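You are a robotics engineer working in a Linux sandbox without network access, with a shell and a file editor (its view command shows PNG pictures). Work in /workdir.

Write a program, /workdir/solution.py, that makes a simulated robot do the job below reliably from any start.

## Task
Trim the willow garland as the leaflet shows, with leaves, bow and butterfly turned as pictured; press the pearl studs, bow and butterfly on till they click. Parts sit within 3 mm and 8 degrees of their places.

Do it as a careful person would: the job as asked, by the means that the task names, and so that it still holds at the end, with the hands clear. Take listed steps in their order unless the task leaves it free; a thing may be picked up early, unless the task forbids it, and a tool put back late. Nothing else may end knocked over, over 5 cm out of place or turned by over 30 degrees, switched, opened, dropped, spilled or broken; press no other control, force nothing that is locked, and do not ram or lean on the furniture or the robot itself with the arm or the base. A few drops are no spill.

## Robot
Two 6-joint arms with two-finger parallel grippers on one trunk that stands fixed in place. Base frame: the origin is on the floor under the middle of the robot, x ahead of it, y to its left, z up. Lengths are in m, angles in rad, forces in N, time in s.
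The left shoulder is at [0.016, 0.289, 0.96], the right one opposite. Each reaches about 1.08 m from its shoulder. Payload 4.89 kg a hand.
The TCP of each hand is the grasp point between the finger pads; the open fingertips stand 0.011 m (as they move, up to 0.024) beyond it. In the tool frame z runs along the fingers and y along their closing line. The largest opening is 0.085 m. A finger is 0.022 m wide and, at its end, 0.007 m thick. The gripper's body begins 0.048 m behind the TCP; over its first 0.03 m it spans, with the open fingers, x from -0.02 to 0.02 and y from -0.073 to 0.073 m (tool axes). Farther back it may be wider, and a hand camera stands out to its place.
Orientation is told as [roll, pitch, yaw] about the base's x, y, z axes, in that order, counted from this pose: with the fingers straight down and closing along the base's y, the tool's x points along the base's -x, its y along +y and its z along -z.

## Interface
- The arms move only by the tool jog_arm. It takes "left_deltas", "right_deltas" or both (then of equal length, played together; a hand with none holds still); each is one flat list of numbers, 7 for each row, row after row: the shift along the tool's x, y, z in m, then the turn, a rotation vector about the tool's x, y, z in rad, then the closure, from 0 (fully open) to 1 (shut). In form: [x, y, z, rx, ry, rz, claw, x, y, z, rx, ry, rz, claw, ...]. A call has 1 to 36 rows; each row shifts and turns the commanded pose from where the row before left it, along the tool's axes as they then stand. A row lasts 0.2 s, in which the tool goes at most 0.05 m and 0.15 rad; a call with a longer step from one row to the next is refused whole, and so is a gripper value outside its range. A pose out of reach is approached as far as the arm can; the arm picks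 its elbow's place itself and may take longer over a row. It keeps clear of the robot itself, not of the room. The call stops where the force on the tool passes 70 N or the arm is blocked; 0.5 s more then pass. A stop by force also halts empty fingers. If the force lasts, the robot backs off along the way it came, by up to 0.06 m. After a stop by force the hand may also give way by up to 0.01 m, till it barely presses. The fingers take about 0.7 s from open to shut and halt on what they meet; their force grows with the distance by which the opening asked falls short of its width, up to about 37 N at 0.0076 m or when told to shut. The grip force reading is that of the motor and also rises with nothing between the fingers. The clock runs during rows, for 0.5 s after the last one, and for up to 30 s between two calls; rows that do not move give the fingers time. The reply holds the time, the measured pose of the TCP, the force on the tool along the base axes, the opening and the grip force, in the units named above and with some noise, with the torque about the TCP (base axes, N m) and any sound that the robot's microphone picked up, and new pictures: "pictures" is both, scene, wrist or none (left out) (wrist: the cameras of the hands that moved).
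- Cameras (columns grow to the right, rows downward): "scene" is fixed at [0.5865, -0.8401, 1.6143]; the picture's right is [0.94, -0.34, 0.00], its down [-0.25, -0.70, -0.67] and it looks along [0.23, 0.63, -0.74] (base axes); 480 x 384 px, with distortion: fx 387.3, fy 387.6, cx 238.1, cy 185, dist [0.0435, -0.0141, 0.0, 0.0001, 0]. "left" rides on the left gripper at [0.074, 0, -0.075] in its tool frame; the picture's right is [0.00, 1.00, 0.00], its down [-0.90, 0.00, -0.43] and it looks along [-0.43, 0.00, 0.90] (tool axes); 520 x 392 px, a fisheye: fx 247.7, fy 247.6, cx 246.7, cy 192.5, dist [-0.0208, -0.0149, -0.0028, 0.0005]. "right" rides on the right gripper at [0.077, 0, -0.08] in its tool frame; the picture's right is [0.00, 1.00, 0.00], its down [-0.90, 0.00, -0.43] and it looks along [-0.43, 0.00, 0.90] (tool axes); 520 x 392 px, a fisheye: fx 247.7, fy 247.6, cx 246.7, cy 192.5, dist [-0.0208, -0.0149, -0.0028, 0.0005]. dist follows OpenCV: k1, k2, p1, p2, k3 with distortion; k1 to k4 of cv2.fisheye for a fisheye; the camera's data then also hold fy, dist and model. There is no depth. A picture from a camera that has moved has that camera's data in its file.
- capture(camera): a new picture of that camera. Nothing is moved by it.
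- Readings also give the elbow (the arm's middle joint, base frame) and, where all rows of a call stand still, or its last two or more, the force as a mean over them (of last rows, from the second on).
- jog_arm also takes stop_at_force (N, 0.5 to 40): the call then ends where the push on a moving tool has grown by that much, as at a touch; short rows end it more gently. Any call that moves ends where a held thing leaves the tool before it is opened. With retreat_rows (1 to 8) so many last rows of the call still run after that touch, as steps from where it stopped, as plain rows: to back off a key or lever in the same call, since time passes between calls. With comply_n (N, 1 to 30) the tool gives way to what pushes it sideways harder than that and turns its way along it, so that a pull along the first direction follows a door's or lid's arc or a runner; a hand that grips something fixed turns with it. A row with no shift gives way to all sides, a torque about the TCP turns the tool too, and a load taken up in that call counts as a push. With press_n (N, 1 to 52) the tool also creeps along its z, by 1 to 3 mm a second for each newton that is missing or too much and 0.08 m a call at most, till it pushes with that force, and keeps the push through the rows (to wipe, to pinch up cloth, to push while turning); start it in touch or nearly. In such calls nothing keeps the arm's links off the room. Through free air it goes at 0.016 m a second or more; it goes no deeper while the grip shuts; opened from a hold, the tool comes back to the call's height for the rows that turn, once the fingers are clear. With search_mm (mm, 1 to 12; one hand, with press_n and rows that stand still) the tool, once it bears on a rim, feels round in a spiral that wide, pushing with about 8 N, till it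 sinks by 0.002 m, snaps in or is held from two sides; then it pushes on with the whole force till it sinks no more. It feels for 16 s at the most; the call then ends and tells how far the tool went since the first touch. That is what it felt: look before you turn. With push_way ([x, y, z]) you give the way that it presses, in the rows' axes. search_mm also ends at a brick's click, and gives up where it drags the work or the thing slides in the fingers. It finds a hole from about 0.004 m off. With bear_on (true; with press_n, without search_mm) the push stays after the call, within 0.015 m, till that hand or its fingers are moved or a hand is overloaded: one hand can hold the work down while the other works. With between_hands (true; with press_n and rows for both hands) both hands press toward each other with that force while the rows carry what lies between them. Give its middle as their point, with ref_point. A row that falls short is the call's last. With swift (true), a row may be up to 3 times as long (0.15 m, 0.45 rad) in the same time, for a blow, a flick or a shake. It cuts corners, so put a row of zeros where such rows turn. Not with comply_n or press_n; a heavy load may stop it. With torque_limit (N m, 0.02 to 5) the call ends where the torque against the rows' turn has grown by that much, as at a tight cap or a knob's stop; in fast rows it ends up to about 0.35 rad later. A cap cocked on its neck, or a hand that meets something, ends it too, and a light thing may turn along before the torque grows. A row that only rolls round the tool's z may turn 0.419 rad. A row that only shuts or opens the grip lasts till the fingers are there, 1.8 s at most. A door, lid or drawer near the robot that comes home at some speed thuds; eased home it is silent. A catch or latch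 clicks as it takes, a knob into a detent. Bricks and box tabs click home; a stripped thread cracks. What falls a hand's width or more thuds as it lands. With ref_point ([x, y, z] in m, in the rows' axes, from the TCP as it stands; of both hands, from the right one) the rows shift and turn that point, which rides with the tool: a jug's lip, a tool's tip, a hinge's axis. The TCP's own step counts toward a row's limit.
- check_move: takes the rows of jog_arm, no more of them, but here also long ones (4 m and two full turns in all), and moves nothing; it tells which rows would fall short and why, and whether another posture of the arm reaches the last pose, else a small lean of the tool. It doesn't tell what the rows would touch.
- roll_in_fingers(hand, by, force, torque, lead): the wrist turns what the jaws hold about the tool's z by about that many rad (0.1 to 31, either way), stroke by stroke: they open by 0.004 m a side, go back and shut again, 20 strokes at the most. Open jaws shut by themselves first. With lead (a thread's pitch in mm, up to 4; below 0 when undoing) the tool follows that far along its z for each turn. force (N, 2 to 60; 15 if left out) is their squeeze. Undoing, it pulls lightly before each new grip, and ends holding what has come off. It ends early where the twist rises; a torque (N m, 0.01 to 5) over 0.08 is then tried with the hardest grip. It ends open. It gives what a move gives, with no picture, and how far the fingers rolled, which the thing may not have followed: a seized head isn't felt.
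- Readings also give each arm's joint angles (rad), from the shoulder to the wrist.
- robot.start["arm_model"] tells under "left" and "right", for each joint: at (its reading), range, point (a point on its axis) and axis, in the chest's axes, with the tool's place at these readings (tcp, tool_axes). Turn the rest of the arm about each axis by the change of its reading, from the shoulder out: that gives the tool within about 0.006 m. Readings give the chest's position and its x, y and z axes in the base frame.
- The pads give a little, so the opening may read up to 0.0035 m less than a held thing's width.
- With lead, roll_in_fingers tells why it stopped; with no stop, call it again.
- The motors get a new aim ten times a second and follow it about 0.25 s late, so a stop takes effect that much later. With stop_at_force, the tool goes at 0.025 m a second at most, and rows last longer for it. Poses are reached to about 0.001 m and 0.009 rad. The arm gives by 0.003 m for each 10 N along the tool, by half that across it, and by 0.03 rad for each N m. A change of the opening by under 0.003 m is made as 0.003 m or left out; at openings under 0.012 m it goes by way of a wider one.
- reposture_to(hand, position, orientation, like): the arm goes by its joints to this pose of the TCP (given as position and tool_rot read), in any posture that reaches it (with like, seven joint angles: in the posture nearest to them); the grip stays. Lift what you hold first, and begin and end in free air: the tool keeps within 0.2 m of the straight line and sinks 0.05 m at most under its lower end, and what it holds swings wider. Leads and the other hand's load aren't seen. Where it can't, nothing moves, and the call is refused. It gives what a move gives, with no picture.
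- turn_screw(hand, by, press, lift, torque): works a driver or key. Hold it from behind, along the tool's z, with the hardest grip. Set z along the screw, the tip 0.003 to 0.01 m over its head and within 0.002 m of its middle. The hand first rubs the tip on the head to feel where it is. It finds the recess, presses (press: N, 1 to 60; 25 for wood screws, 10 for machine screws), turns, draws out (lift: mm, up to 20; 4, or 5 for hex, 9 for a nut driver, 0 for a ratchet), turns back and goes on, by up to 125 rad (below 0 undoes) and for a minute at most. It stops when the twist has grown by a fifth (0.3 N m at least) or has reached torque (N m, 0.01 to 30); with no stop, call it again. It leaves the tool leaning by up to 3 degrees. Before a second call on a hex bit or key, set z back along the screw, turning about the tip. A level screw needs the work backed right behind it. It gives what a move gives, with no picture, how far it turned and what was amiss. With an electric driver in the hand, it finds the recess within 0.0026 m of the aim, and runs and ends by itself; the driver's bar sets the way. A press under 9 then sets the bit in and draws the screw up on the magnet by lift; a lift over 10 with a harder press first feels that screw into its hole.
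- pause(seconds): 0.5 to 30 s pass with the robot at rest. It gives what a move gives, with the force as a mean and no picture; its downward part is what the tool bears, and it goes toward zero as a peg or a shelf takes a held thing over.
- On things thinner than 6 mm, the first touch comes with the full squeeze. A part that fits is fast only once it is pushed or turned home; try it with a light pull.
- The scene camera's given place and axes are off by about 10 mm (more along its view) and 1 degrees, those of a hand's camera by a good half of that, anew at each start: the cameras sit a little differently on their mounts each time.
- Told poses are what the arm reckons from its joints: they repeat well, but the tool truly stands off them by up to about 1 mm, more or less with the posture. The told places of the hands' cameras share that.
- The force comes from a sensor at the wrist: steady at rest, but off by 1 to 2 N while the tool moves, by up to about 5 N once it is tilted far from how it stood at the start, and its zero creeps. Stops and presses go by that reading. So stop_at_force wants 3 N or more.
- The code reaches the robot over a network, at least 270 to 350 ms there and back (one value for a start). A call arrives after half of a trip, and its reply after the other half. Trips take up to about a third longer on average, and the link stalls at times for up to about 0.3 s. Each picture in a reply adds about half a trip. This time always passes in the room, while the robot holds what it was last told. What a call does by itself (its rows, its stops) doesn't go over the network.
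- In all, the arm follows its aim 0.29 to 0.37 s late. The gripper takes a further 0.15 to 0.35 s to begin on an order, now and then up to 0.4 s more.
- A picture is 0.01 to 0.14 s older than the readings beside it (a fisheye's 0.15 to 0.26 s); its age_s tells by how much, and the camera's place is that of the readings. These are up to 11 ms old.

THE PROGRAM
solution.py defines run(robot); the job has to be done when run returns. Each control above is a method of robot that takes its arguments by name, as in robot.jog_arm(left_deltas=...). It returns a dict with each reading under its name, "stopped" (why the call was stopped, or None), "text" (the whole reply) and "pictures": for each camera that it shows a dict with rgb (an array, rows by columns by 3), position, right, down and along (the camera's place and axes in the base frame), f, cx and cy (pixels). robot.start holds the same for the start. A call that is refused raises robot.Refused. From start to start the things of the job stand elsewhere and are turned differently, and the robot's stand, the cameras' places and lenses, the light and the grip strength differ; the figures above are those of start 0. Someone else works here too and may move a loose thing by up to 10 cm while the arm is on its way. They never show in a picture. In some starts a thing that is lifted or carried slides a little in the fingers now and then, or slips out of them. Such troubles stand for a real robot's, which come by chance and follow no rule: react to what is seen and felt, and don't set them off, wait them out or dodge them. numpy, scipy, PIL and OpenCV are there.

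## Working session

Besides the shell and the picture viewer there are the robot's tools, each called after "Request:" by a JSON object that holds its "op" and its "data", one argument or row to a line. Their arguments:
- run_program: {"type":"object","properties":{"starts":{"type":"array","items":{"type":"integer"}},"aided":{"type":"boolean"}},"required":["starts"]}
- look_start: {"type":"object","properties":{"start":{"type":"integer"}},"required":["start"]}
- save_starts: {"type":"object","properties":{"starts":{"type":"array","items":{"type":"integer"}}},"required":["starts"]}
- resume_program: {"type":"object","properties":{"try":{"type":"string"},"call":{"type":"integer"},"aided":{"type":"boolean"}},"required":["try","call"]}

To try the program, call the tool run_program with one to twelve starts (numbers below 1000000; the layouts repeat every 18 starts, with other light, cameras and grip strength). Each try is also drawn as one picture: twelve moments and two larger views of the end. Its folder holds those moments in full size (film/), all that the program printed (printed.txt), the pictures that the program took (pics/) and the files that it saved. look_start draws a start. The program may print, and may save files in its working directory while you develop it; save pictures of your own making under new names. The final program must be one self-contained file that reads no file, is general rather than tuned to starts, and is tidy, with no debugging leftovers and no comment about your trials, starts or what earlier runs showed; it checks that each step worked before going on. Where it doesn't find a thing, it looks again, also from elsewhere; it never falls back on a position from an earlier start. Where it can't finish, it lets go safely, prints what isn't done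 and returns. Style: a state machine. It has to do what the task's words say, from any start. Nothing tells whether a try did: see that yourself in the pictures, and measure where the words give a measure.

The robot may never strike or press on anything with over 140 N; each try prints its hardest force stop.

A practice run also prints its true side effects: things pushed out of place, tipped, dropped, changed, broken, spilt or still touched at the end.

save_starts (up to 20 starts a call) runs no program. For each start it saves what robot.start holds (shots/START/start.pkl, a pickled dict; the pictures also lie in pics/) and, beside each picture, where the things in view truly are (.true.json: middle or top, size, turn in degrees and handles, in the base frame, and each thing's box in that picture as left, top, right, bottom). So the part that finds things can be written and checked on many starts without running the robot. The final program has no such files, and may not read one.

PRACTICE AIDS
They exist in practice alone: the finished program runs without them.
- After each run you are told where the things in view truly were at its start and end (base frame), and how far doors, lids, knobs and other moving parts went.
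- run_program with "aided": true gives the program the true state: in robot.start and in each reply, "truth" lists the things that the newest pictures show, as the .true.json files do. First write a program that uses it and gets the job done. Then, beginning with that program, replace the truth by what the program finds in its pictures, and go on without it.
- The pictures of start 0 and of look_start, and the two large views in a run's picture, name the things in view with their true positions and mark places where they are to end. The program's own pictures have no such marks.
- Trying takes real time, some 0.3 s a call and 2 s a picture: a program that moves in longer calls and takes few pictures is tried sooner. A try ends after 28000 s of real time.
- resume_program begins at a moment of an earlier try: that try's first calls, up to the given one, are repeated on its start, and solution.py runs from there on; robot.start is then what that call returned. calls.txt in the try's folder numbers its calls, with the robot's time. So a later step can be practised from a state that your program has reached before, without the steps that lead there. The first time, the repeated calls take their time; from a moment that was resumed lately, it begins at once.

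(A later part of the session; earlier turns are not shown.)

```bash
cd /workdir; cat src/g_job.py
```

```text
# ---------------------------------------------------------------- the job

# Camera places (x, y) from which the ring is sought.
RING_LOOKOUTS = ((0.72, 0.08), (0.64, 0.0), (0.78, 0.2), (0.6, 0.25), (0.8, -0.05), (0.5, 0.1))
# Views round the ring that calibrate a camera: yaw, tilt, distance, and angle off the camera's axis.
CALIBRATION_VIEWS = ((0, 0.3, 0.23, 0), (1.3, 0.3, 0.23, 0), (2.3, -0.2, 0.21, -0.1), (0, -0.15, 0.21, -0.05),
                     (-2.3, -0.2, 0.21, -0.1), (-1.3, 0.2, 0.22, -0.05))
# Rounds of camera places from which parts are sought: ahead of the ring, beside it, over the table, and tilt.
SURVEYS = ([(-0.15, y, 0.29, 0.0) for y in (0.04, 0.24, 0.44)] + [(0.0, y, 0.29, 0.15) for y in (0.44, 0.24, 0.04)],
           [(-0.19, y, 0.24, 0.1) for y in (-0.02, 0.12, 0.26, 0.4, 0.54)]
           + [(-0.05, y, 0.24, 0.0) for y in (0.54, 0.4, 0.26, 0.12, -0.02)]
           + [(0.07, y, 0.27, 0.2) for y in (0.05, 0.2, 0.35, 0.5)])
NEEDED = collections.Counter(kind for parts in STEPS for kind in parts.values())
SHOULDER = 0.0213              # where the pegs get thicker, over their discs
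MOST_SETBACKS = 8              # in a row, with no part put on


class Job:
    """The state machine: each state is a method that does one thing and returns the next state."""

    def __init__(self, robot):
        self.arms = [Arm(robot, "right"), Arm(robot, "left")]
        self.arm = self.arms[1]
        self.garland, self.parts = Garland(), []
        self.planner = Planner(self.arms, self.garland, self.parts)
        self.seat_heights = {}
        self.rest_height = max(arm.tool.p[2] for arm in self.arms)
        self.task = self.held = self.trouble = None
        self.setbacks = self.surveys = 0

    def run(self):
        state = self.find_ring
        while state:
            state = state()

    # ------------------------------------------------------------ helpers

    @property
    def travel_height(self):
        return self.garland.table + TRAVEL_HEIGHT if self.garland.pose else self.rest_height

    def go(self, pose):
        return self.arm.move(*self.arm.route(pose, self.travel_height))

    def look_from(self, pose):
        return self.arm.look(*self.arm.route(pose, self.travel_height))

    def rise(self):
        return self.arm.move(self.arm.aim.at_height(max(self.travel_height, self.arm.aim.p[2])))

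    def park(self):
        self.go(Pose(np.array([0.5, 0.42 * self.arm.side, self.rest_height]), attitude(0)))

    def use(self, arm):
        """Makes an arm the working one, with the other out of its way."""
        if arm is not self.arm:
            self.park()
            self.arm = arm
        if arm in self.seat_heights:
            self.garland.pose = self.garland.pose.at_height(self.seat_heights[arm])

    def setback(self, trouble, state):
        """Notes what went wrong and goes on with a state, unless that has happened too often."""
        print("Setback:", trouble)
        self.trouble = trouble
        self.setbacks += 1
        return state if self.setbacks <= MOST_SETBACKS else self.give_up

    def wanted(self):
        """The first unfinished step, and the parts that it still wants by seat."""
        for step, parts in enumerate(STEPS):
            wanted = {seat: kind for seat, kind in parts.items() if kind not in self.garland.stacks[seat]}
            if wanted:
                return step, wanted
        return None, {}

    def missing(self):
        """How many parts of each kind are neither on the ring nor known on the table."""
        return NEEDED - collections.Counter([*itertools.chain(*self.garland.stacks), *(part.kind for part in self.parts)])

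    def enlist(self, found):
        """Adds to the known parts, keeping of each kind the likeliest, as many as are needed."""
        fresh = [part for part in found if not any(part.matches(known, 12 * MM) for known in self.parts)]
        ranked = sorted(self.parts + fresh, key=lambda part: -part.likeness)
        self.parts.clear()
        for part in ranked:
            if self.missing()[part.kind]:
                self.parts.append(part)
        self.planner.table_points += [part.pose.p for part in fresh if part.likeness > 0.8]

    def goal(self):
        """Where the task's part is to be."""
        task = self.task
        place = Pose.flat(task.spot) if task.seat is None else self.garland.place_on(task.seat)
        return place @ Pose.flat([0, 0, 0], math.radians(task.spin))

    def tool_for(self, above):
        """The tool's pose that has the held part so far above its goal."""
        return self.goal().shifted(UP * above) @ self.held.inverse()

    def height(self):
        """How far the held part is above its goal."""
        return (self.arm.tool @ self.held).p[2] - self.goal().p[2]

    def holding(self):
        return abs(self.arm.opening - self.task.hold.width * MM) < 3.5 * MM

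    def let_go(self):
        self.arm.grip(self.task.hold.width * MM + 9 * MM)
        self.held = None

    def measure_held(self, view):
        """Measures the part in the fingers, then hides it in the view; tells whether it was seen."""
        kind, tool = self.task.part.kind, self.arm.tool
        part = in_hand(view, kind, tool, tool @ self.held)
        if part.likeness > 0.5:
            self.held = tool.inverse() @ part.pose
        view.hide([(tool @ self.held).place(kind.model.hull)], 4)
        return part.likeness > 0.5

    # ------------------------------------------------------------ states: looking

    def find_ring(self):
        for arm in self.arms:
            self.use(arm)
            for x, y in RING_LOOKOUTS:
                view = self.look_from(arm.camera_at([x, y * arm.side, self.rest_height + 0.04]))
                self.garland.pose = self.garland.discover(view)
                if self.garland.pose:
                    return self.calibrate
        self.trouble = "the ring was not found"
        return self.give_up

    def calibrate(self):
        """Finds how the working arm's camera truly sits, from views all round the ring."""
        arm, middle = self.arm, self.garland.pose.p
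        bearing = arm.posture(Pose(middle, attitude(0)))[0]
        views = [self.look_from(arm.aimed_at(middle, bearing + yaw, tilt, distance + 0.01 * self.setbacks, aside))
                 for yaw, tilt, distance, aside in CALIBRATION_VIEWS]
        found = calibrated(self.garland, views)
        if found is None:
            self.garland.pose = next(filter(None, map(self.garland.discover, views[::-1])), self.garland.pose)
            return self.setback("the views of the ring disagree", self.calibrate)
        arm.mount, self.garland.pose = found
        self.seat_heights[arm] = self.garland.pose.p[2]
        self.planner.table_points += [seat_on(self.garland.pose, seat).p for seat in range(8)]
        self.scan(SURVEYS[0], KINDS)
        waiting = [other for other in self.arms if other not in self.seat_heights]
        if waiting:
            self.use(waiting[0])
        return self.calibrate if waiting else self.choose

    def scan(self, places, kinds):
        """Looks for parts of some kinds on the working arm's side of the table."""
        arm, ring = self.arm, self.garland.pose
        arm.asked = FULLY_OPEN
        views = [self.look_from(arm.camera_at(ring.place([x, y * arm.side, z - SEAT_HEIGHT]), ring.yaw, tilt))
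                 for x, y, z, tilt in places]
        self.planner.table_views += views
        self.enlist(confirmed([parts_in(view, kinds, self.garland) for view in views]))

    def survey(self):
        """Looks the whole table over again for what is missing."""
        self.surveys += 1
        for arm in sorted(self.arms, key=lambda arm: arm is not self.arm):
            if self.missing():
                self.use(arm)
                self.scan(SURVEYS[self.surveys % len(SURVEYS)], list(self.missing()))
        return self.choose

    def search_near(self):
        """Looks for the task's part round where it was last known."""
        arm, part = self.arm, self.task.part
        if part in self.parts:
            self.parts.remove(part)
        arm.asked = FULLY_OPEN
        middle = np.r_[part.pose.p[:2], self.garland.table]
        bearing = arm.posture(Pose(middle, attitude(0)))[0]
        views = [self.look_from(arm.camera_at(middle + turn(UP * bearing) @ offset, bearing, 0.1))
                 for offset in ([-0.07, -0.07, 0.27], [-0.11, 0.0, 0.29], [-0.07, 0.07, 0.27])]
        self.enlist(confirmed([parts_in(view, [part.kind], self.garland) for view in views]))
        return self.choose

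    def choose(self):
        step, wanted = self.wanted()
        if not wanted:
            return self.finish
        if self.missing() and not self.surveys:
            return self.survey
        self.task = self.planner.next_task(step, wanted, self.arm)
        if self.task is None:
            self.setbacks += 2
            self.parts[:] = [part for part in self.parts if part.kind not in wanted.values()]
            names = " or ".join(dict.fromkeys(kind.name for kind in wanted.values()))
            return self.setback(f"no {names} was found within reach", self.survey)
        self.use(self.task.arm)
        return self.approach

    # ------------------------------------------------------------ states: taking a part

    def approach(self):
        """Goes over the part and measures it."""
        task, part = self.task, self.task.part
        self.arm.asked = task.hold.width * MM + SPARE_OPENING
        view = self.look_from((part.pose @ task.grasp).at_height(self.travel_height))
        found = recognised(view, part.kind, np.r_[part.pose.p[:2], self.garland.table], 15 * MM)
        if found is None:
            return self.setback(f"the {part.kind.name} is not where it was", self.search_near)
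        turned = wrap(found.pose.yaw - part.pose.yaw, math.radians(part.kind.period)) if part.kind.period else 0.0
        moved = length(found.pose.p - part.pose.p) > 6 * MM or abs(turned) > 0.2
        part.pose = Pose.flat(found.pose.p, part.pose.yaw + turned)
        return self.setback(f"the {part.kind.name} has moved", self.choose) if moved else self.descend

    def descend(self):
        """Brings the open fingers down round the part, and checks that it stands between them."""
        arm, part = self.arm, self.task.part
        above, pose = arm.view, part.pose @ self.task.grasp
        arm.move(arm.within_reach(pose.at_height(arm.aim.p[2] - 0.02)), pose.shifted(UP * 0.024))
        if arm.feel(pose, 4 * MM, 5.0) or arm.tool.p[2] - pose.p[2] < 2.5 * MM:
            found = measured([above, arm.look()], part.kind, part.pose)
            if (found.likeness > 0.3 or part.kind is PEARL) and found.matches(part, 3 * MM):
                part.pose = found.pose
                return self.close
        self.rise()
        return self.setback(f"the fingers did not come down round the {part.kind.name}", self.approach)

    def close(self):
        arm, task = self.arm, self.task
        pose = task.part.pose @ task.grasp
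        if length((pose.p - arm.tool.p)[:2]) > 1.5 * MM or pose.p[2] < arm.tool.p[2] - 1.2 * MM:
            arm.move(pose.shifted(UP * 3 * MM), pose, step=3 * MM)
        arm.grip(0.0)
        if not self.holding():
            arm.grip(task.hold.width * MM + SPARE_OPENING)
            self.rise()
            return self.setback(f"the fingers did not close on the {task.part.kind.name}", self.approach)
        held = arm.tool.inverse() @ task.part.pose
        self.held = Pose(held.p * [1, 0, 1], held.R)
        return self.set_down if task.seat is None else self.carry

    def lost(self):
        """The part has left the fingers."""
        self.task.part.pose = self.arm.tool @ self.held
        self.held = None
        self.rise()
        return self.setback(f"the {self.task.part.kind.name} slipped out", self.search_near)

    def set_down(self):
        """Puts the held part on its spot on the table."""
        arm, part = self.arm, self.task.part
        self.go(self.tool_for(12 * MM))
        if self.holding():
            arm.feel(self.tool_for(-1.5 * MM))
        if not self.holding():
            return self.lost
        part.pose, part.shifted = self.goal(), True
        self.let_go()
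        self.rise()
        return self.choose

    # ------------------------------------------------------------ states: putting it on

    def lookout(self):
        """The pose near the seat from which the camera sees the ring best, past the held part."""
        arm, above = self.arm, self.tool_for(0.0).at_height(self.travel_height)
        frame, body = turn(UP * (self.goal().yaw + math.radians(self.task.yaw))), self.held.place(self.task.part.kind.model.hull)

        def worth(pose):
            seats = self.garland.in_sight(arm.outlook(pose, [body]), self.garland.pose)
            return min(len(seats), 5) + 1.5 * (self.task.seat in seats) - 15 * length(pose.p - above.p)

        poses = [above.shifted(frame @ [ahead, aside, 0]) for ahead in (0, 0.03, 0.06, -0.04, -0.08)
                 for aside in (0, 0.04, -0.04)]
        inside = [pose for pose in poses if length((pose.p - self.garland.pose.p)[:2]) < RING_RADIUS + 0.04]
        return max(filter(arm.reaches, inside), key=worth, default=above)

    def carry(self):
        """Brings the part over the ring and measures both."""
        view = self.look_from(self.lookout())
        if not self.holding():
            return self.lost
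        seen = self.measure_held(view)
        if not self.garland.follow(view, self.task.seat):
            return self.setback("the ring is not where it was", self.refind_ring)
        slide = self.task.grasp @ self.held
        if not seen or slide.lean > 0.2 or length(slide.p) > 8 * MM or not self.arm.reaches(self.tool_for(0.03)):
            return self.setback(f"the {self.task.part.kind.name} sits badly in the fingers", self.put_back)
        return self.thread

    def put_back(self):
        """Sets the held part down where it was taken."""
        task, pose = self.task, self.task.part.pose
        task.seat, task.spot, task.spin = None, pose.p, math.degrees(pose.yaw)
        if not self.arm.reaches(self.tool_for(0.03)):
            self.held = task.grasp.inverse()
        return self.set_down

    def refind_ring(self):
        arm, ring = self.arm, self.garland.pose
        for yaw in (0.0, 0.8, -0.8):
            view = self.look_from(arm.aimed_at(ring.p, ring.yaw + yaw, 0.0, 0.28, -0.4))
            if self.held:
                view.hide([(arm.tool @ self.held).place(self.task.part.kind.model.hull)], 4)
            self.garland.pose = (self.garland.discover(view) or ring).at_height(ring.p[2])
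            if self.garland.follow(view):
                break
        return self.carry if self.held else self.choose

    def thread(self):
        """Lowers the part over its peg, feeling for the hole where it bears on the peg's tip or shoulder."""
        arm, kind, seat = self.arm, self.task.part.kind, self.task.seat
        disc = seat_on(self.garland.pose, seat).p[2] - self.goal().p[2]
        tip = disc + seat_model(seat, ()).height
        past = (tip if kind.snaps else disc + SHOULDER) - 3 * MM
        arm.clicked = False
        self.go(self.tool_for(tip + 12 * MM))
        if self.holding():
            arm.settle(self.tool_for(tip + 4 * MM))
            arm.feel(self.tool_for(3.5 * MM if kind.snaps else -0.5 * MM))
        pushes = 0
        while self.holding() and self.height() > past and pushes < 5:
            arm.press(8, **{"search_mm": 4} if pushes % 2 else {})
            pushes += 1
        if not self.holding():
            return self.lost
        if self.height() > tip - 2 * MM:
            self.rise()
            return self.setback(f"the {kind.name} did not go over its peg", self.carry)
        return self.straighten if pushes > 1 and kind.pointed else self.seat

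    def straighten(self):
        """Turns the part on its peg, since it may have rolled in the fingers."""
        arm = self.arm
        for _ in range(2):
            self.measure_held(arm.look())
            part = arm.tool @ self.held
            error = wrap(self.goal().yaw - part.yaw)
            if abs(error) < 0.035 or arm.clicked:
                break
            straight = Pose(part.p, turn(UP * error) @ part.R) @ self.held.inverse()
            arm.move(straight.shifted(UP * 2.5 * MM), straight, step=2.5 * MM)
        return self.seat

    def seat(self):
        """Presses the part till it clicks, if it is one that does, and lets go."""
        arm, kind = self.arm, self.task.part.kind
        for force in (5, 16, 25) if kind.snaps else ():
            if not arm.clicked:
                arm.press(force)
        self.let_go()
        return self.thumb if kind.snaps and not arm.clicked else self.verify

    def thumb(self):
        """Presses on the part's top with the shut fingertips."""
        arm, task = self.arm, self.task
        top = self.goal().shifted(UP * task.part.kind.model.height) @ grasp(SHUT_TIPS, task.yaw, task.tilt)
        arm.move(arm.aim.at_height(top.p[2] + 12 * MM))
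        arm.grip(0.0)
        arm.move(top.shifted(UP * 5 * MM), step=3 * MM)
        for force in (5, 25, 40):
            if not arm.clicked:
                arm.press(force)
        self.rise()
        arm.grip(task.hold.width * MM + SPARE_OPENING)
        return self.verify

    def verify(self):
        """Checks from above that the part sits on its seat as it should."""
        arm, task, kind = self.arm, self.task, self.task.part.kind
        view = arm.look(arm.aim.at_height(self.travel_height))
        self.garland.follow(view, without=task.seat)
        goal = self.goal()
        found = measured([view], kind, seek(view, kind.model, goal, 6)[1])
        there = arm.clicked if kind.snaps else found.likeness > 0.5 and length(found.pose.p - goal.p) < 3 * MM
        if not there:
            task.part.pose = goal
            return self.setback(f"the {kind.name} does not sit on its seat", self.search_near)
        self.garland.stacks[task.seat] += (kind,)
        self.parts.remove(task.part)
        self.setbacks = 0
        return self.choose

    # ------------------------------------------------------------ states: ending

    def give_up(self):
        print("Giving up:", self.trouble)
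        if self.held:
            self.put_back()()
        return self.finish

    def finish(self):
        self.park()
        undone = [f"{kind.name} on seat {seat}" for parts in STEPS for seat, kind in parts.items()
                  if kind not in self.garland.stacks[seat]]
        print("Not done: " + ", ".join(undone) if undone else "The garland is trimmed.")


def run(robot):
    Job(robot).run()
```

```bash
cd /workdir; cat src/e_see.py
```

```text
# ---------------------------------------------------------------- the ring

RING_RADIUS, WILLOW_RADIUS, SEAT_HEIGHT = 0.1048, 0.018, 0.034


def seat_on(ring, seat):
    """A seat's frame: on top of its disc, with x pointing out from the ring's middle."""
    angle = seat * math.pi / 4
    return ring @ Pose.flat(RING_RADIUS * heading(angle), angle)


@functools.cache
def seat_model(seat, stack):
    """What shows best of a seat with these parts on it, in the seat's frame."""
    if not stack:
        return {0: ORANGE_SEAT, 4: TEAL_SEAT}.get(seat, PEG)
    layers, colours, base = [], {"ground": WILLOW}, 0.0
    for kind in stack:
        if kind is not PEARL:
            layers, colours = [], {"ground": WILLOW}
        for layer in kind.model.layers:
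            names = [face and kind.name + face for face in (layer.top, layer.side)]
            layers.append(Layer(layer.outline, base + layer.low, base + layer.high, *names))
        colours.update({kind.name + face: kind.model.colours[face] for face in kind.model.faces[1:]})
        base += kind.model.height / MM
    if not stack[-1].snaps:
        layers += [dataclasses.replace(layer, low=max(layer.low, base)) for layer in PEG.layers[1:]]
        colours.update({face: PEG.colours[face] for face in ("shaft", "tip")})
    return Model(*layers, **colours)


def blob_middles(evidence):
    mask = cv2.morphologyEx((evidence > 0.5).astype(np.uint8), cv2.MORPH_OPEN, np.ones((3, 3), np.uint8))
    _, _, stats, middles = cv2.connectedComponentsWithStats(mask)
    return middles[1:][stats[1:, cv2.CC_STAT_AREA] > 25]


class Garland:
    """The ring and the parts that are on it."""

    def __init__(self):
        self.pose = None
        self.stacks = [()] * 8

    @property
    def table(self):
        return self.pose.p[2] - SEAT_HEIGHT

    def distance(self, points):
        """How far points are from the willow, seen from above."""
        return np.abs(np.linalg.norm((points - self.pose.p)[..., :2], axis=-1) - RING_RADIUS) - WILLOW_RADIUS

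    def things(self, stacks, but=None):
        """The poses and models of the seats and of some stacks of parts on them."""
        for seat, stack in enumerate(stacks):
            pose = seat_on(self.pose, seat)
            if seat != but:
                yield pose, seat_model(seat, ())
                for kind in stack:
                    yield pose, kind.model
                    pose = pose.shifted(UP * kind.model.height)

    def place_on(self, seat, level=None):
        """Where a part belongs that goes on this seat next, or at a level of its stack."""
        return seat_on(self.pose, seat).shifted(UP * sum(kind.model.height for kind in self.stacks[seat][:level]))

    def in_sight(self, view, ring):
        """The seats that a view has clear before it."""
        seats = []
        for seat, stack in enumerate(self.stacks):
            pose = seat_on(ring, seat)
            core = pose.place([[x, y, z] for x in (-0.009, 0.009) for y in (-0.009, 0.009)
                               for z in (0.0, seat_model(seat, stack).height)])
            if view.shows(core, 4).all() and unit(view.camera.p - pose.p)[2] > 0.5:
                seats.append(seat)
        return seats

    def sightings(self, view, ring, reach, exact=True):
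        """The pixels of the seats that show in a view near where they should, by seat."""
        found = {}
        for seat in self.in_sight(view, ring):
            stack = self.stacks[seat]
            model, pose = seat_model(seat, stack), seat_on(ring, seat)
            likeness, pose = seek(view, model, pose, reach)
            if likeness < 0.33:
                continue
            if exact:
                twists = across_sight(view, pose.p) + ([AXES[5]] if stack else [])
                pose, _ = fit([view], model, pose, twists, blurs=(1.0, 0.0))
            found[seat] = view.project(pose.p)
        return found

    def discover(self, view):
        """The ring's pose from a view of its orange and teal seats, or None."""
        best, most = None, 4
        for orange, teal in itertools.product(*[blob_middles(view.tinted(tint) * ~view.hidden)
                                                for tint in (ORANGE, TEAL)]):
            ends = view.meet([orange, teal], view.camera.p[2] - 1.0) - view.camera.p
            drop = 2 * RING_RADIUS / max(length(ends[0] - ends[1]), 1e-6)
            ring = Pose.flat(view.camera.p + drop * ends.mean(axis=0), math.atan2(*(ends[0] - ends[1])[1::-1]))
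            expected, slack = (self.pose.p[2], 0.035) if self.pose else (view.camera.p[2] - 0.3, 0.17)
            if abs(ring.p[2] - expected) > slack:
                continue
            found = self.sightings(view, ring, 12, exact=False)
            ring, agreed = self.matched(view, ring, found, 2.5, axes=(0, 1, 2, 5))
            if len(agreed) > most:
                best, most = ring, len(agreed)
        return best

    @staticmethod
    def matched(view, ring, found, tolerance, favourite=None, axes=(0, 1, 5)):
        """The ring shifted and turned to fit the sightings, and the seats that agree with it."""
        if len(found) < 2:
            return ring, []
        seats = list(found)
        weights = np.array([[2.0 if seat == favourite else 1.0] for seat in seats])

        def moved(x):
            return ring.moved(x @ np.eye(6)[list(axes)])

        def misses(x):
            return view.project([seat_on(moved(x), seat).p for seat in seats]) - [found[seat] for seat in seats]

        x = np.zeros(len(axes))
        for scale in (3.0, 0.7):
            x = least_squares(lambda x: (weights * misses(x)).ravel(), x, loss="cauchy", f_scale=scale,
                              x_scale=MM).x
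        return moved(x), [seat for seat, miss in zip(seats, misses(x)) if length(miss) < tolerance]

    def follow(self, view, favourite=None, without=None):
        """Measures the ring anew near where it was; tells whether the view showed it."""
        for reach in (12, 32):
            found = self.sightings(view, self.pose, reach)
            found.pop(without, None)
            ring, agreed = self.matched(view, self.pose, found, 1.6, favourite)
            fewest = 2 if length(ring.p - self.pose.p) < 4 * MM else 3
            if len(agreed) >= max(fewest, 0.6 * len(found)):
                self.pose = ring
                return True
        return False


def adjusted(views, sightings, mount, ring):
    """The camera's mount and the ring's pose that best explain the seats' pixels, and the misses left."""
    pixels = np.array([pixel for found in sightings for pixel in found.values()])

    def unpack(x):
        return Pose(x[:3], turn(x[3:6])), ring.moved(np.array([*x[6:9], 0, 0, x[9]]))

    def misses(x):
        new_mount, new_ring = unpack(x)
        seats = np.array([seat_on(new_ring, seat).p for seat in range(8)])
        return np.concatenate([view.lens.project((view.told @ new_mount).local(seats[list(found)]))
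                               for view, found in zip(views, sightings)]) - pixels

    x = np.r_[mount.p, turn_vector(mount.R), np.zeros(4)]
    for scale in (4.0, 0.5):
        x = least_squares(lambda x: np.r_[misses(x).ravel(), 10 * x[:6]], x, loss="cauchy", f_scale=scale,
                          x_scale=MM).x
    return *unpack(x), np.linalg.norm(misses(x), axis=1)


def calibrated(garland, views):
    """A hand camera's true mount and the ring's pose from views all round it; None if they disagree."""
    mount, ring, sightings = Pose.flat([0, 0, 0]), garland.pose, []
    for view in views:
        view.camera = view.told
        start = garland.discover(view)
        sightings.append(garland.sightings(view, start, 5, exact=False) if start else {})
    for reach in (20, 8, 4, None):
        if sum(map(len, sightings)) < 5:
            return None
        mount, ring, misses = adjusted(views, sightings, mount, ring)
        for view in views:
            view.camera = view.told @ mount
        if reach:
            sightings = [garland.sightings(view, ring, reach, exact=reach < 5) for view in views]
    enough = sum(len(found) >= 3 for found in sightings) >= 4
    return (mount, ring) if enough and np.percentile(misses, 80) < 1.0 else None


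# ---------------------------------------------------------------- loose parts

@dataclass(eq=False)
class Part:
    kind: Kind
    pose: Pose
    likeness: float = 1.0
    shifted: bool = False      # the robot has put it where it is

    def matches(self, other, slack=6 * MM):
        return self.kind is other.kind and length(self.pose.p - other.pose.p) < slack


class Plan:
    """A view redrawn from straight above, as if everything lay at one height."""
    STEP = 1.5 * MM

    def __init__(self, view, height):
        reach = 1.3 * (view.camera.p[2] - height)
        axis = np.arange(-reach, reach, self.STEP)
        x, y = np.meshgrid(view.camera.p[0] + axis, view.camera.p[1] + axis)
        self.points = np.dstack([x, y, np.full(x.shape, height)])
        self.pixels = view.project(self.points).astype(np.float32)
        self.shown = view.shows(self.points, 3) & (np.hypot(*np.meshgrid(axis, axis)) < reach)

    def redraw(self, image):
        return cv2.remap(image, self.pixels, None, cv2.INTER_LINEAR, borderMode=cv2.BORDER_REPLICATE)

    def spots(self, evidence, radius):
        """The places where a patch of about that radius stands out."""
        evidence, size = self.redraw(evidence), round(2.2 * radius / self.STEP) | 1
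        evidence = cv2.blur(evidence, (3, 3))
        evidence = cv2.morphologyEx(evidence, cv2.MORPH_TOPHAT, np.ones((size, size), np.uint8)) * self.shown
        evidence = cv2.blur(cv2.blur(np.minimum(evidence, 1), (size // 2 | 1,) * 2), (size // 2 | 1,) * 2)
        peaks = (evidence == cv2.dilate(evidence, np.ones((size, size), np.uint8))) & (evidence > 0.14)
        return self.points[peaks & self.shown]


def measured(views, kind, pose, axes=(0, 1, 5)):
    """The part with its pose fitted along some axes; its likeness is that of the poorest view."""
    axes = [axis for axis in axes if kind.period or axis != 5]
    pose, patches = fit(views, kind.model, pose, AXES[axes], blurs=(1.2, 0.0))
    return Part(kind, pose, min(patch.likeness(pose) for patch in patches))


def recognised(view, kind, point, slack):
    """The upright part of that kind that a view shows within slack of a point, or None."""
    reach = math.ceil(slack * view.lens.focal[0] / length(point - view.camera.p))
    yaws = np.linspace(0, kind.period, max(kind.period // 17, 5 if kind.period else 1), endpoint=False)
    likeness, pose = max((seek(view, kind.model, Pose.flat(point, yaw), reach) for yaw in np.radians(yaws)),
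                         key=lambda found: found[0])
    if likeness < 0.5:
        return None
    part = measured([view], kind, pose)
    clear = view.shows(part.pose.place(kind.model.hull * [0.6, 0.6, 1])).mean() > 0.85
    return part if clear and part.likeness > kind.like_enough else None


def in_hand(view, kind, tool, expected):
    """A held part, which may have slid along the pads or turned between them."""
    closing = tool.R[:, 1]
    along = unit(np.cross(closing, UP))
    twists = [np.r_[SHIFT * way, 0, 0, 0] for way in (along, closing, UP)] + [np.r_[0, 0, 0, TURN * closing], AXES[5]]
    if kind is PEARL:
        pose, _ = fit([view], kind.model, expected, twists[:1], blurs=(1.5, 0.0))
        return Part(kind, pose)
    best = None
    for pitch in (0.0, 0.15, -0.15):
        start = expected.moved(np.r_[0, 0, 0, pitch * closing])
        pose, patches = fit([view], kind.model, seek(view, kind.model, start, 14)[1], twists,
                            slack=(50, 5, 20, 50, 50), blurs=(2.5, 1.2, 0.0))
        part = Part(kind, pose, patches[0].likeness(pose))
        if best is None or part.likeness > best.likeness:
            best = part
        if best.likeness > 0.9 or length(expected.twist_to(best.pose) * [1, 1, 0, 0.03, 0.03, 0]) < 1.2 * MM:
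            break
    slid = np.abs(expected.twist_to(best.pose)[:5] / [2.2 * MM, 2.2 * MM, 2.2 * MM, 0.03, 0.03]).max() > 1
    return best if slid else measured([view], kind, Pose.flat(expected.p, best.pose.yaw))


def parts_in(view, kinds, garland):
    """The parts of some kinds that seem to stand on the table in a view."""
    plan, parts = Plan(view, garland.table + 6 * MM), []
    for kind in kinds:
        for x, y, _ in plan.spots(view.tinted(kind.model.tint), kind.model.radius):
            point = np.array([x, y, garland.table])
            if garland.distance(point) < -5 * MM:
                continue
            part = recognised(view, kind, point, 0.6 * kind.model.radius + 6 * MM)
            if part and garland.distance(part.pose.p) > 0 and not any(map(part.matches, parts)):
                parts.append(part)
    return parts


def confirmed(sightings):
    """The parts on which two views agree, best first; sightings has a list of parts for each view."""
    parts = []
    for part in sorted(itertools.chain(*sightings), key=lambda part: -part.likeness):
        twins = sorted(twin.likeness for twin in itertools.chain(*sightings) if part.matches(twin))
        if len(twins) > 1 and not any(part.matches(other, 12 * MM) for other in parts):
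            parts.append(Part(part.kind, part.pose, twins[-2]))
    return sorted(parts, key=lambda part: -part.likeness)
```

```bash
cd /workdir; cat src/a_geom.py src/b_fit.py
```

```text
import collections
import copy
import dataclasses
import functools
import itertools
import math
import re
from dataclasses import dataclass

import cv2
import numpy as np
from scipy.optimize import least_squares, linear_sum_assignment
from scipy.spatial.transform import Rotation

MM = 0.001
UP = np.array([0.0, 0.0, 1.0])
FINGERS_DOWN = np.diag([-1.0, 1.0, -1.0])


# ---------------------------------------------------------------- geometry

def turn(vector):
    """The rotation matrix of a rotation vector."""
    return cv2.Rodrigues(np.asarray(vector, float))[0]


def turn_vector(matrix):
    return Rotation.from_matrix(matrix).as_rotvec()


def wrap(angle, period=2 * math.pi):
    return (angle + period / 2) % period - period / 2


def heading(angle):
    return np.array([math.cos(angle), math.sin(angle), 0.0])


def length(vector):
    return float(np.linalg.norm(vector))


def unit(vector):
    return vector / np.linalg.norm(vector, axis=-1, keepdims=True)


@dataclass
class Pose:
    """A frame: its origin p and its axes, the columns of R."""
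    p: np.ndarray
    R: np.ndarray

    @staticmethod
    def flat(p, yaw=0.0):
        return Pose(np.array(p, float), turn(UP * yaw))

    def __matmul__(self, other):
        return Pose(self.p + self.R @ other.p, self.R @ other.R)

    def inverse(self):
        return Pose(-self.R.T @ self.p, self.R.T)

    def place(self, points):
        return np.asarray(points, float) @ self.R.T + self.p

    def local(self, points):
        return (np.asarray(points, float) - self.p) @ self.R

    def shifted(self, shift):
        return Pose(self.p + shift, self.R)

    def at_height(self, z):
        return Pose(np.r_[self.p[:2], z], self.R)

    def moved(self, twist):
        """Shifted by twist[:3] and turned about its own origin by twist[3:]."""
        return Pose(self.p + twist[:3], turn(twist[3:]) @ self.R)

    def twist_to(self, other):
        return np.r_[other.p - self.p, turn_vector(other.R @ self.R.T)]

    @property
    def yaw(self):
        return math.atan2(self.R[1, 0] - self.R[0, 1], self.R[0, 0] + self.R[1, 1])

    @property
    def lean(self):
        return math.acos(min(1.0, max(-1.0, self.R[2, 2])))


# ---------------------------------------------------------------- cameras

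class Lens:
    """Maps between pixels and rays in a camera's own axes."""

    def __init__(self, picture):
        self.focal = np.array([picture["f"], picture.get("fy", picture["f"])], float)
        self.middle = np.array([picture["cx"], picture["cy"]], float)
        self.fisheye = picture.get("model") == "fisheye"
        self.dist = np.r_[picture.get("dist", []), np.zeros(5)]
        self.height, self.width = picture["rgb"].shape[:2]
        self.widest = 1.08 if self.fisheye else 0.9
        grid = np.dstack(np.meshgrid(np.arange(self.width), np.arange(self.height)))
        self.rays = self.ray(grid).astype(np.float32)
        self.usable = self.rays[..., 2] > math.cos(self.widest)

    def radius(self, angle):
        k = self.dist
        if self.fisheye:
            s = angle * angle
            return angle * (1 + s * (k[0] + s * (k[1] + s * (k[2] + s * k[3]))))
        s = np.tan(angle) ** 2
        return np.tan(angle) * (1 + s * (k[0] + s * (k[1] + s * k[4])))

    def ray(self, pixels):
        offset = (pixels - self.middle) / self.focal
        radius = np.maximum(np.linalg.norm(offset, axis=-1, keepdims=True), 1e-9)
        angles = np.linspace(0.0, 1.3, 1000)
        angle = np.interp(radius, self.radius(angles), angles)
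        return np.concatenate([offset * np.sin(angle) / radius, np.cos(angle)], axis=-1)

    def project(self, points):
        across = np.maximum(np.hypot(points[..., 0], points[..., 1]), 1e-12)
        angle = np.minimum(np.arctan2(across, points[..., 2]), 1.3)
        return self.middle + self.focal * points[..., :2] * (self.radius(angle) / across)[..., None]

    def shows(self, points, border=0):
        u, v = np.moveaxis(self.project(points), -1, 0)
        return ((unit(points)[..., 2] > math.cos(self.widest - border / self.focal[0]))
                & (u > border) & (u < self.width - 1 - border)
                & (v > border) & (v < self.height - 1 - border))


def white_balance(rgb):
    """The gains that take out the colour cast which a picture's greys show."""
    pixels = np.asarray(rgb, np.float32)[::4, ::4, :3].reshape(-1, 3)
    low, high = pixels.min(axis=1), pixels.max(axis=1)
    greys = pixels[(high - low < 0.22 * high) & (low > 50) & (high < 245)]
    cast = np.median(greys / greys[:, 1:2], axis=0) if len(greys) > 200 else np.ones(3)
    return (np.array([0.99, 1.0, 1.03]) / cast).astype(np.float32)


class View:
    """A picture with its camera's place; mount corrects the place that the robot tells."""

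    def __init__(self, picture, lens, mount=None, gains=1.0):
        self.rgb = np.asarray(picture["rgb"], np.float32)[..., :3] * gains
        self.lens = lens
        axes = np.array([picture["right"], picture["down"], picture["along"]], float).T
        self.told = Pose(np.array(picture["position"], float), Rotation.from_matrix(axes).as_matrix())
        self.camera = self.told @ mount if mount else self.told
        self.hidden = ~lens.usable
        self.tints = {}

    def project(self, points):
        return self.lens.project(self.camera.local(points))

    def meet(self, pixels, height):
        """Where the pixels' rays meet a level plane."""
        rays = self.lens.ray(np.asarray(pixels, float)) @ self.camera.R.T
        return self.camera.p + rays * (height - self.camera.p[2]) / np.minimum(rays[..., 2:], -1e-3)

    def shows(self, points, border=0):
        """Which points are in the picture with nothing known in front of them."""
        local = self.camera.local(points)
        u, v = np.moveaxis(np.round(self.lens.project(local)).astype(int), -1, 0)
        return self.lens.shows(local, border) & ~self.hidden[v % self.lens.height, u % self.lens.width]

    def hide(self, bodies, margin):
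        """Marks the pixels that some convex bodies cover, each given by its corners."""
        mask = np.zeros(self.hidden.shape, np.uint8)
        for corners in bodies:
            cv2.fillConvexPoly(mask, cv2.convexHull(np.round(self.project(corners)).astype(np.int32)), 1)
        self.hidden = self.hidden | (cv2.dilate(mask, np.ones((2 * margin + 1,) * 2, np.uint8)) > 0)

    def tinted(self, tint):
        if tint not in self.tints:
            self.tints[tint] = tint(self.rgb)
        return self.tints[tint]


def hue_tint(hue, spread, least):
    """A function that tells from 0 to 1 how far each pixel has a hue (degrees) and a least saturation."""
    def tint(rgb):
        h, s, v = cv2.split(cv2.cvtColor(rgb, cv2.COLOR_RGB2HSV))
        return (np.clip(3 - 3 * np.abs(wrap(h - hue, 360)) / spread, 0, 1)
                * np.clip((s - least) / 0.1, 0, 1) * np.clip((v - 20) / 20, 0, 1))
    return tint


def paleness(rgb):
    """From 0 where a pixel is coloured or dark to 1 where it is white or light grey."""
    _, s, v = cv2.split(cv2.cvtColor(rgb, cv2.COLOR_RGB2HSV))
    return np.clip((0.24 - s) / 0.1, 0, 1) * np.clip((v - 70) / 40, 0, 1)


def lightness(rgb):
    return 120 * np.log(rgb.min(axis=2) / 40 + 1)


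def white_knobs(rgb):
    """How far each pixel is pale and lighter than the ground; long light strips count as ground."""
    level, slant = cv2.GaussianBlur(lightness(rgb), (0, 0), 0.8), np.eye(37, dtype=np.uint8)
    lines = (np.ones((1, 51), np.uint8), np.ones((51, 1), np.uint8), slant, slant[::-1].copy())
    ground = np.max([cv2.morphologyEx(level, cv2.MORPH_OPEN, line) for line in lines], axis=0)
    return np.tanh((level - ground) / 10) * paleness(rgb)


def eyelets(rgb):
    """How far each pixel is a small dark spot in something pale."""
    kernel = cv2.getStructuringElement(cv2.MORPH_ELLIPSE, (11, 11))
    depth = cv2.morphologyEx(lightness(rgb), cv2.MORPH_BLACKHAT, kernel)
    return 3 * np.tanh(depth / 35) * cv2.morphologyEx(paleness(rgb), cv2.MORPH_CLOSE, kernel)


def true_colour(rgb):
    return rgb


# ---------------------------------------------------------------- shape models

class Outline:
    """A flat figure, as a table of signed distances in mm; figures are functions of x and y."""
    HALF, STEP = 60.0, 0.25

    def __init__(self, *figures):
        axis = np.arange(-self.HALF, self.HALF + self.STEP, self.STEP, dtype=np.float32)
        x, y = np.meshgrid(axis, axis)
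        self.table = np.min([figure(x, y) for figure in figures], axis=0).astype(np.float32)
        self.radius = float(np.hypot(x, y)[self.table < self.STEP].max())

    def __call__(self, x, y):
        return cv2.remap(self.table, (x + self.HALF) / self.STEP, (y + self.HALF) / self.STEP,
                         cv2.INTER_LINEAR, borderMode=cv2.BORDER_REPLICATE)


def disc(radius, out=0.0, degrees=0.0):
    cx, cy, _ = out * heading(math.radians(degrees))
    return lambda x, y: np.hypot(x - cx, y - cy) - radius


def rosette(count, radius, out, degrees=0.0):
    return [disc(radius, out, degrees + 360 * k / count) for k in range(count)]


def polygon(corners, degrees=0.0):
    corners = np.array(corners, float) @ turn(UP * math.radians(degrees))[:2, :2].T

    def distance(x, y):
        nearest, inside = np.full(x.shape, np.inf), np.zeros(x.shape, bool)
        for (ax, ay), (bx, by) in zip(corners, np.roll(corners, 1, axis=0)):
            ex, ey, px, py = bx - ax, by - ay, x - ax, y - ay
            along = np.clip((px * ex + py * ey) / (ex * ex + ey * ey), 0, 1)
            nearest = np.minimum(nearest, np.hypot(px - along * ex, py - along * ey))
            inside ^= ((ay > y) != (by > y)) & ((px * ey - py * ex) * ey < 0)
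        return np.where(inside, -nearest, nearest)
    return distance


def wings(*circles):
    """The hull of some circles (x, y, radius) and its mirror image in the x axis."""
    rim = np.array([np.array([x, y]) + radius * heading(k * math.pi / 16)[:2]
                    for x, y, radius in circles for k in range(32)], np.float32)
    hull = cv2.convexHull(rim)[:, 0]
    return [polygon(hull), polygon(hull * [1, -1])]


def mirrored(half):
    """The corners of a figure that is symmetric about the x axis, from those on one side."""
    return list(half) + [(x, -y) for x, y in reversed(half) if y]


@dataclass
class Layer:
    """An upright prism from low to high (mm), with named faces; a number as outline is a circle's radius."""
    outline: object
    low: float
    high: float
    top: str
    side: str = None

    @property
    def radius(self):
        return self.outline.radius if isinstance(self.outline, Outline) else self.outline

    def gap(self, x, y):
        return self.outline(x, y) if isinstance(self.outline, Outline) else np.hypot(x, y) - self.outline

    def distances(self, eye, run_x, run_y):
        """How far each ray passes outside the whole prism, and outside its top face."""
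        def at(z):
            return eye[0] + run_x * (z - eye[2]), eye[1] + run_y * (z - eye[2])

        if isinstance(self.outline, Outline):
            count = 1 + math.ceil((self.high - self.low) / 1.3)
            cuts = [self.outline(*at(z)) for z in np.linspace(self.high, self.low, count).tolist()]
            return np.min(cuts, axis=0), cuts[0]
        closest = eye[2] - (eye[0] * run_x + eye[1] * run_y) / (run_x ** 2 + run_y ** 2 + 1e-9)
        return (np.hypot(*at(np.clip(closest, self.low, self.high))) - self.outline,
                np.hypot(*at(self.high)) - self.outline)


class Model:
    """A thing as a stack of layers, lowest first.

    colours gives each face's colour, the ground's first. The thing is sought in pictures by a tint,
    in which its faces have the given shades; a face with no shade is left out of the comparison.
    """

    def __init__(self, *layers, tint=true_colour, shades=None, **colours):
        self.layers, self.tint, self.colours = layers, tint, colours
        self.faces = list(colours)
        shades = colours if shades is None else {"ground": 0, **shades}
        self.shades = np.array([shades.get(face, 0) for face in self.faces], np.float32)
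        self.telling = np.array([face in shades for face in self.faces], np.float32)
        self.height = max(layer.high for layer in layers) * MM
        self.radius = max(layer.radius for layer in layers) * MM
        self.hull = MM * np.array([layer.radius * heading(k * math.pi / 8) + z * UP
                                   for layer in layers for z in (layer.low, layer.high) for k in range(16)])

    def footprint(self):
        """Points spread over its underside."""
        x, y = np.mgrid[-45:46:3, -45:46:3].astype(np.float32)
        inside = np.min([layer.gap(x, y) for layer in self.layers], axis=0) < 0
        return MM * np.dstack([x, y, 0 * x])[inside]

    def cover(self, camera, rays, focal):
        """For each face, the share of each pixel that it covers; camera is in the thing's frame."""
        rays = rays @ camera.R.T.astype(np.float32)
        steep = np.copysign(np.maximum(np.abs(rays[..., 2]), 0.02), rays[..., 2])
        run_x, run_y = rays[..., 0] / steep, rays[..., 1] / steep
        eye = (camera.p / MM).tolist()
        pixel = 1.25 * length(eye) / focal
        shares = np.zeros((len(self.faces),) + rays.shape[:2], np.float32)
        shares[0] = 1.0
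        for layer in self.layers:
            whole, top = (np.clip(0.5 - d / pixel, 0, 1) for d in layer.distances(eye, run_x, run_y))
            shares *= 1 - whole
            shares[self.faces.index(layer.top)] += top
            shares[self.faces.index(layer.side or layer.top)] += whole - top
        return shares


# ---------------------------------------------------------------- fitting a model to pictures

def blurred(image, sigma):
    return cv2.GaussianBlur(image, (0, 0), sigma, borderType=cv2.BORDER_REPLICATE)


class Patch:
    """The pixels round a thing in one view, compared with a drawing of its model."""

    def __init__(self, view, model, pose, blur):
        self.view, self.model = view, model
        corners = view.project(pose.place(model.hull))
        size = np.array([view.lens.width, view.lens.height])
        margin = 7 + 3 * blur
        u0, v0 = np.clip(corners.min(axis=0) - margin, 0, size - 8).astype(int)
        u1, v1 = np.clip(corners.max(axis=0) + margin, [u0 + 8, v0 + 8], size).astype(int)
        self.window = (slice(v0, v1), slice(u0, u1))
        self.rays = view.lens.rays[self.window]
        self.seen = (~view.hidden[self.window]).astype(np.float32)
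        self.rgb = blurred(view.rgb[self.window], blur) if blur else view.rgb[self.window]
        self.softness = math.hypot(0.65, blur)
        self.reach = 3.0 + 2.0 * blur
        self.trust = self.seen

    def draw(self, pose):
        shares = self.model.cover(pose.inverse() @ self.view.camera, self.rays, float(self.view.lens.focal[0]))
        return np.array([blurred(share, self.softness) for share in shares])

    def paint(self, shares):
        """Each face's colour at each pixel, taken from where the face shows nearby."""
        colours = []
        for share in shares:
            weight = share ** 6 * self.trust
            sums = np.dstack([self.rgb * weight[..., None], weight])
            sums = (blurred(sums, self.reach) + 0.01 * cv2.blur(sums, (31, 31))
                    + 0.002 * sums.mean(axis=(0, 1)))
            colours.append(sums[..., :3] / (sums[..., 3:] + 1e-12))
        colours = np.array(colours)
        for _ in range(2):
            miss = self.rgb - np.einsum("kvu,kvuc->vuc", shares, colours)
            for share, colour in zip(shares, colours):
                weight = share * self.trust
                sums = blurred(np.dstack([miss * weight[..., None], weight]), 1.5 * self.reach)
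                colour += sums[..., :3] / (sums[..., 3:] + 0.01)
        return colours

    def equations(self, pose, twists):
        """The normal equations for a step along the twists."""
        shares = self.draw(pose)
        colours = self.paint(shares)
        self.shares, self.drawn = shares, np.einsum("kvu,kvuc->vuc", shares, colours)
        miss = self.rgb - self.drawn
        slopes = np.array([np.einsum("kvu,kvuc->vuc", self.draw(pose.moved(twist)) - shares, colours)
                           for twist in twists]).reshape(len(twists), -1)
        edges = (shares.max(axis=0) < 0.95) * self.seen
        size = np.square(miss).sum(axis=2)
        self.noise = max(float(np.median(size[edges > 0])) if edges.any() else 0.0, 12.0)
        self.trust = self.seen / (1 + size / (8 * self.noise))
        weighted = slopes * np.repeat(self.trust.ravel(), 3) / self.noise
        return weighted @ slopes.T, weighted @ miss.ravel()

    def sketch(self, pose):
        """The model's shades, and the pixels on it and just round it by which it is told."""
        shares = self.draw(pose)
        near = cv2.dilate(1 - shares[0], cv2.getStructuringElement(cv2.MORPH_ELLIPSE, (13, 13))) > 0.5
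        telling = np.tensordot(shares, self.model.telling, (0, 0)) > 0.8
        return np.tensordot(shares, self.model.shades, (0, 0)), near & telling

    def likeness(self, pose):
        """The correlation of the picture's tint with the model's shades."""
        drawn, near = self.sketch(pose)
        near &= self.seen > 0
        if near.sum() < 30:
            return 0.0
        drawn, seen = drawn[near], self.view.tinted(self.model.tint)[self.window][near]
        drawn, seen = (drawn - drawn.mean(axis=0)).ravel(), (seen - seen.mean(axis=0)).ravel()
        return float(drawn @ seen / (length(drawn) * length(seen) + 1e-6))


SHIFT, TURN = 0.1 * MM, 0.004
AXES = np.diag([SHIFT] * 3 + [TURN] * 3)


def fit(views, model, pose, twists, slack=None, blurs=(2.0, 0.0)):
    """Moves pose along the twists till the model matches the views.

    slack tells for each twist, in multiples of it, how far the start pose may be off.
    Returns the pose and the last patches.
    """
    twists = np.array(twists)
    stiffness = np.diag(1 / np.square(np.full(len(twists), 100.0) if slack is None else np.array(slack, float)))
    gone = np.zeros(len(twists))
    for blur in blurs:
        patches = [Patch(view, model, pose.moved(gone @ twists), blur) for view in views]
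        for _ in range(10):
            terms = [patch.equations(pose.moved(gone @ twists), twists) for patch in patches]
            normal = 0.05 * sum(term[0] for term in terms) + stiffness
            step = np.linalg.solve(normal, 0.05 * sum(term[1] for term in terms) - stiffness @ gone)
            step *= min(1.3, (8 + 8 * blur) / max(np.abs(step).max(), 1e-9))
            gone += step
            if np.abs(step).max() < 0.15 + 0.4 * blur:
                break
    return pose.moved(gone @ twists), patches


def across_sight(view, point):
    """Two twists that shift a point across the camera's line of sight."""
    sight = unit(point - view.camera.p)
    first = unit(np.cross(sight, view.camera.R[:, 1]))
    return [np.r_[SHIFT * way, 0, 0, 0] for way in (first, np.cross(sight, first))]


def seek(view, model, pose, reach):
    """Slides a drawing of the thing up to reach pixels about; returns the best likeness and pose."""
    patch = Patch(view, model, pose, 0.0)
    drawn, near = patch.sketch(pose)
    if near.sum() < 30:
        return 0.0, pose
    rows, columns = patch.window
    padded = cv2.copyMakeBorder(view.tinted(model.tint), *[reach] * 4, cv2.BORDER_REPLICATE)
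    field = padded[rows.start:rows.stop + 2 * reach, columns.start:columns.stop + 2 * reach]
    field, drawn, mask = np.atleast_3d(field), np.atleast_3d(drawn), np.atleast_3d(near).astype(np.float32)
    drawn = (drawn - drawn[near].mean(axis=0)) * mask
    product, spread = 0.0, 0.001 * mask.sum()
    for channel in range(drawn.shape[2]):
        seen = field[..., channel] - field[..., channel].mean()
        product += cv2.matchTemplate(seen, drawn[..., channel], cv2.TM_CCORR)
        spread += (cv2.matchTemplate(seen * seen, mask, cv2.TM_CCORR)
                   - cv2.matchTemplate(seen, mask, cv2.TM_CCORR) ** 2 / mask.sum())
    _, likeness, _, best = cv2.minMaxLoc(product / (np.sqrt(np.abs(spread)) * length(drawn) + 1e-6))
    return likeness, Pose(view.meet(view.project(pose.p) + best - reach, pose.p[2]), pose.R)
```

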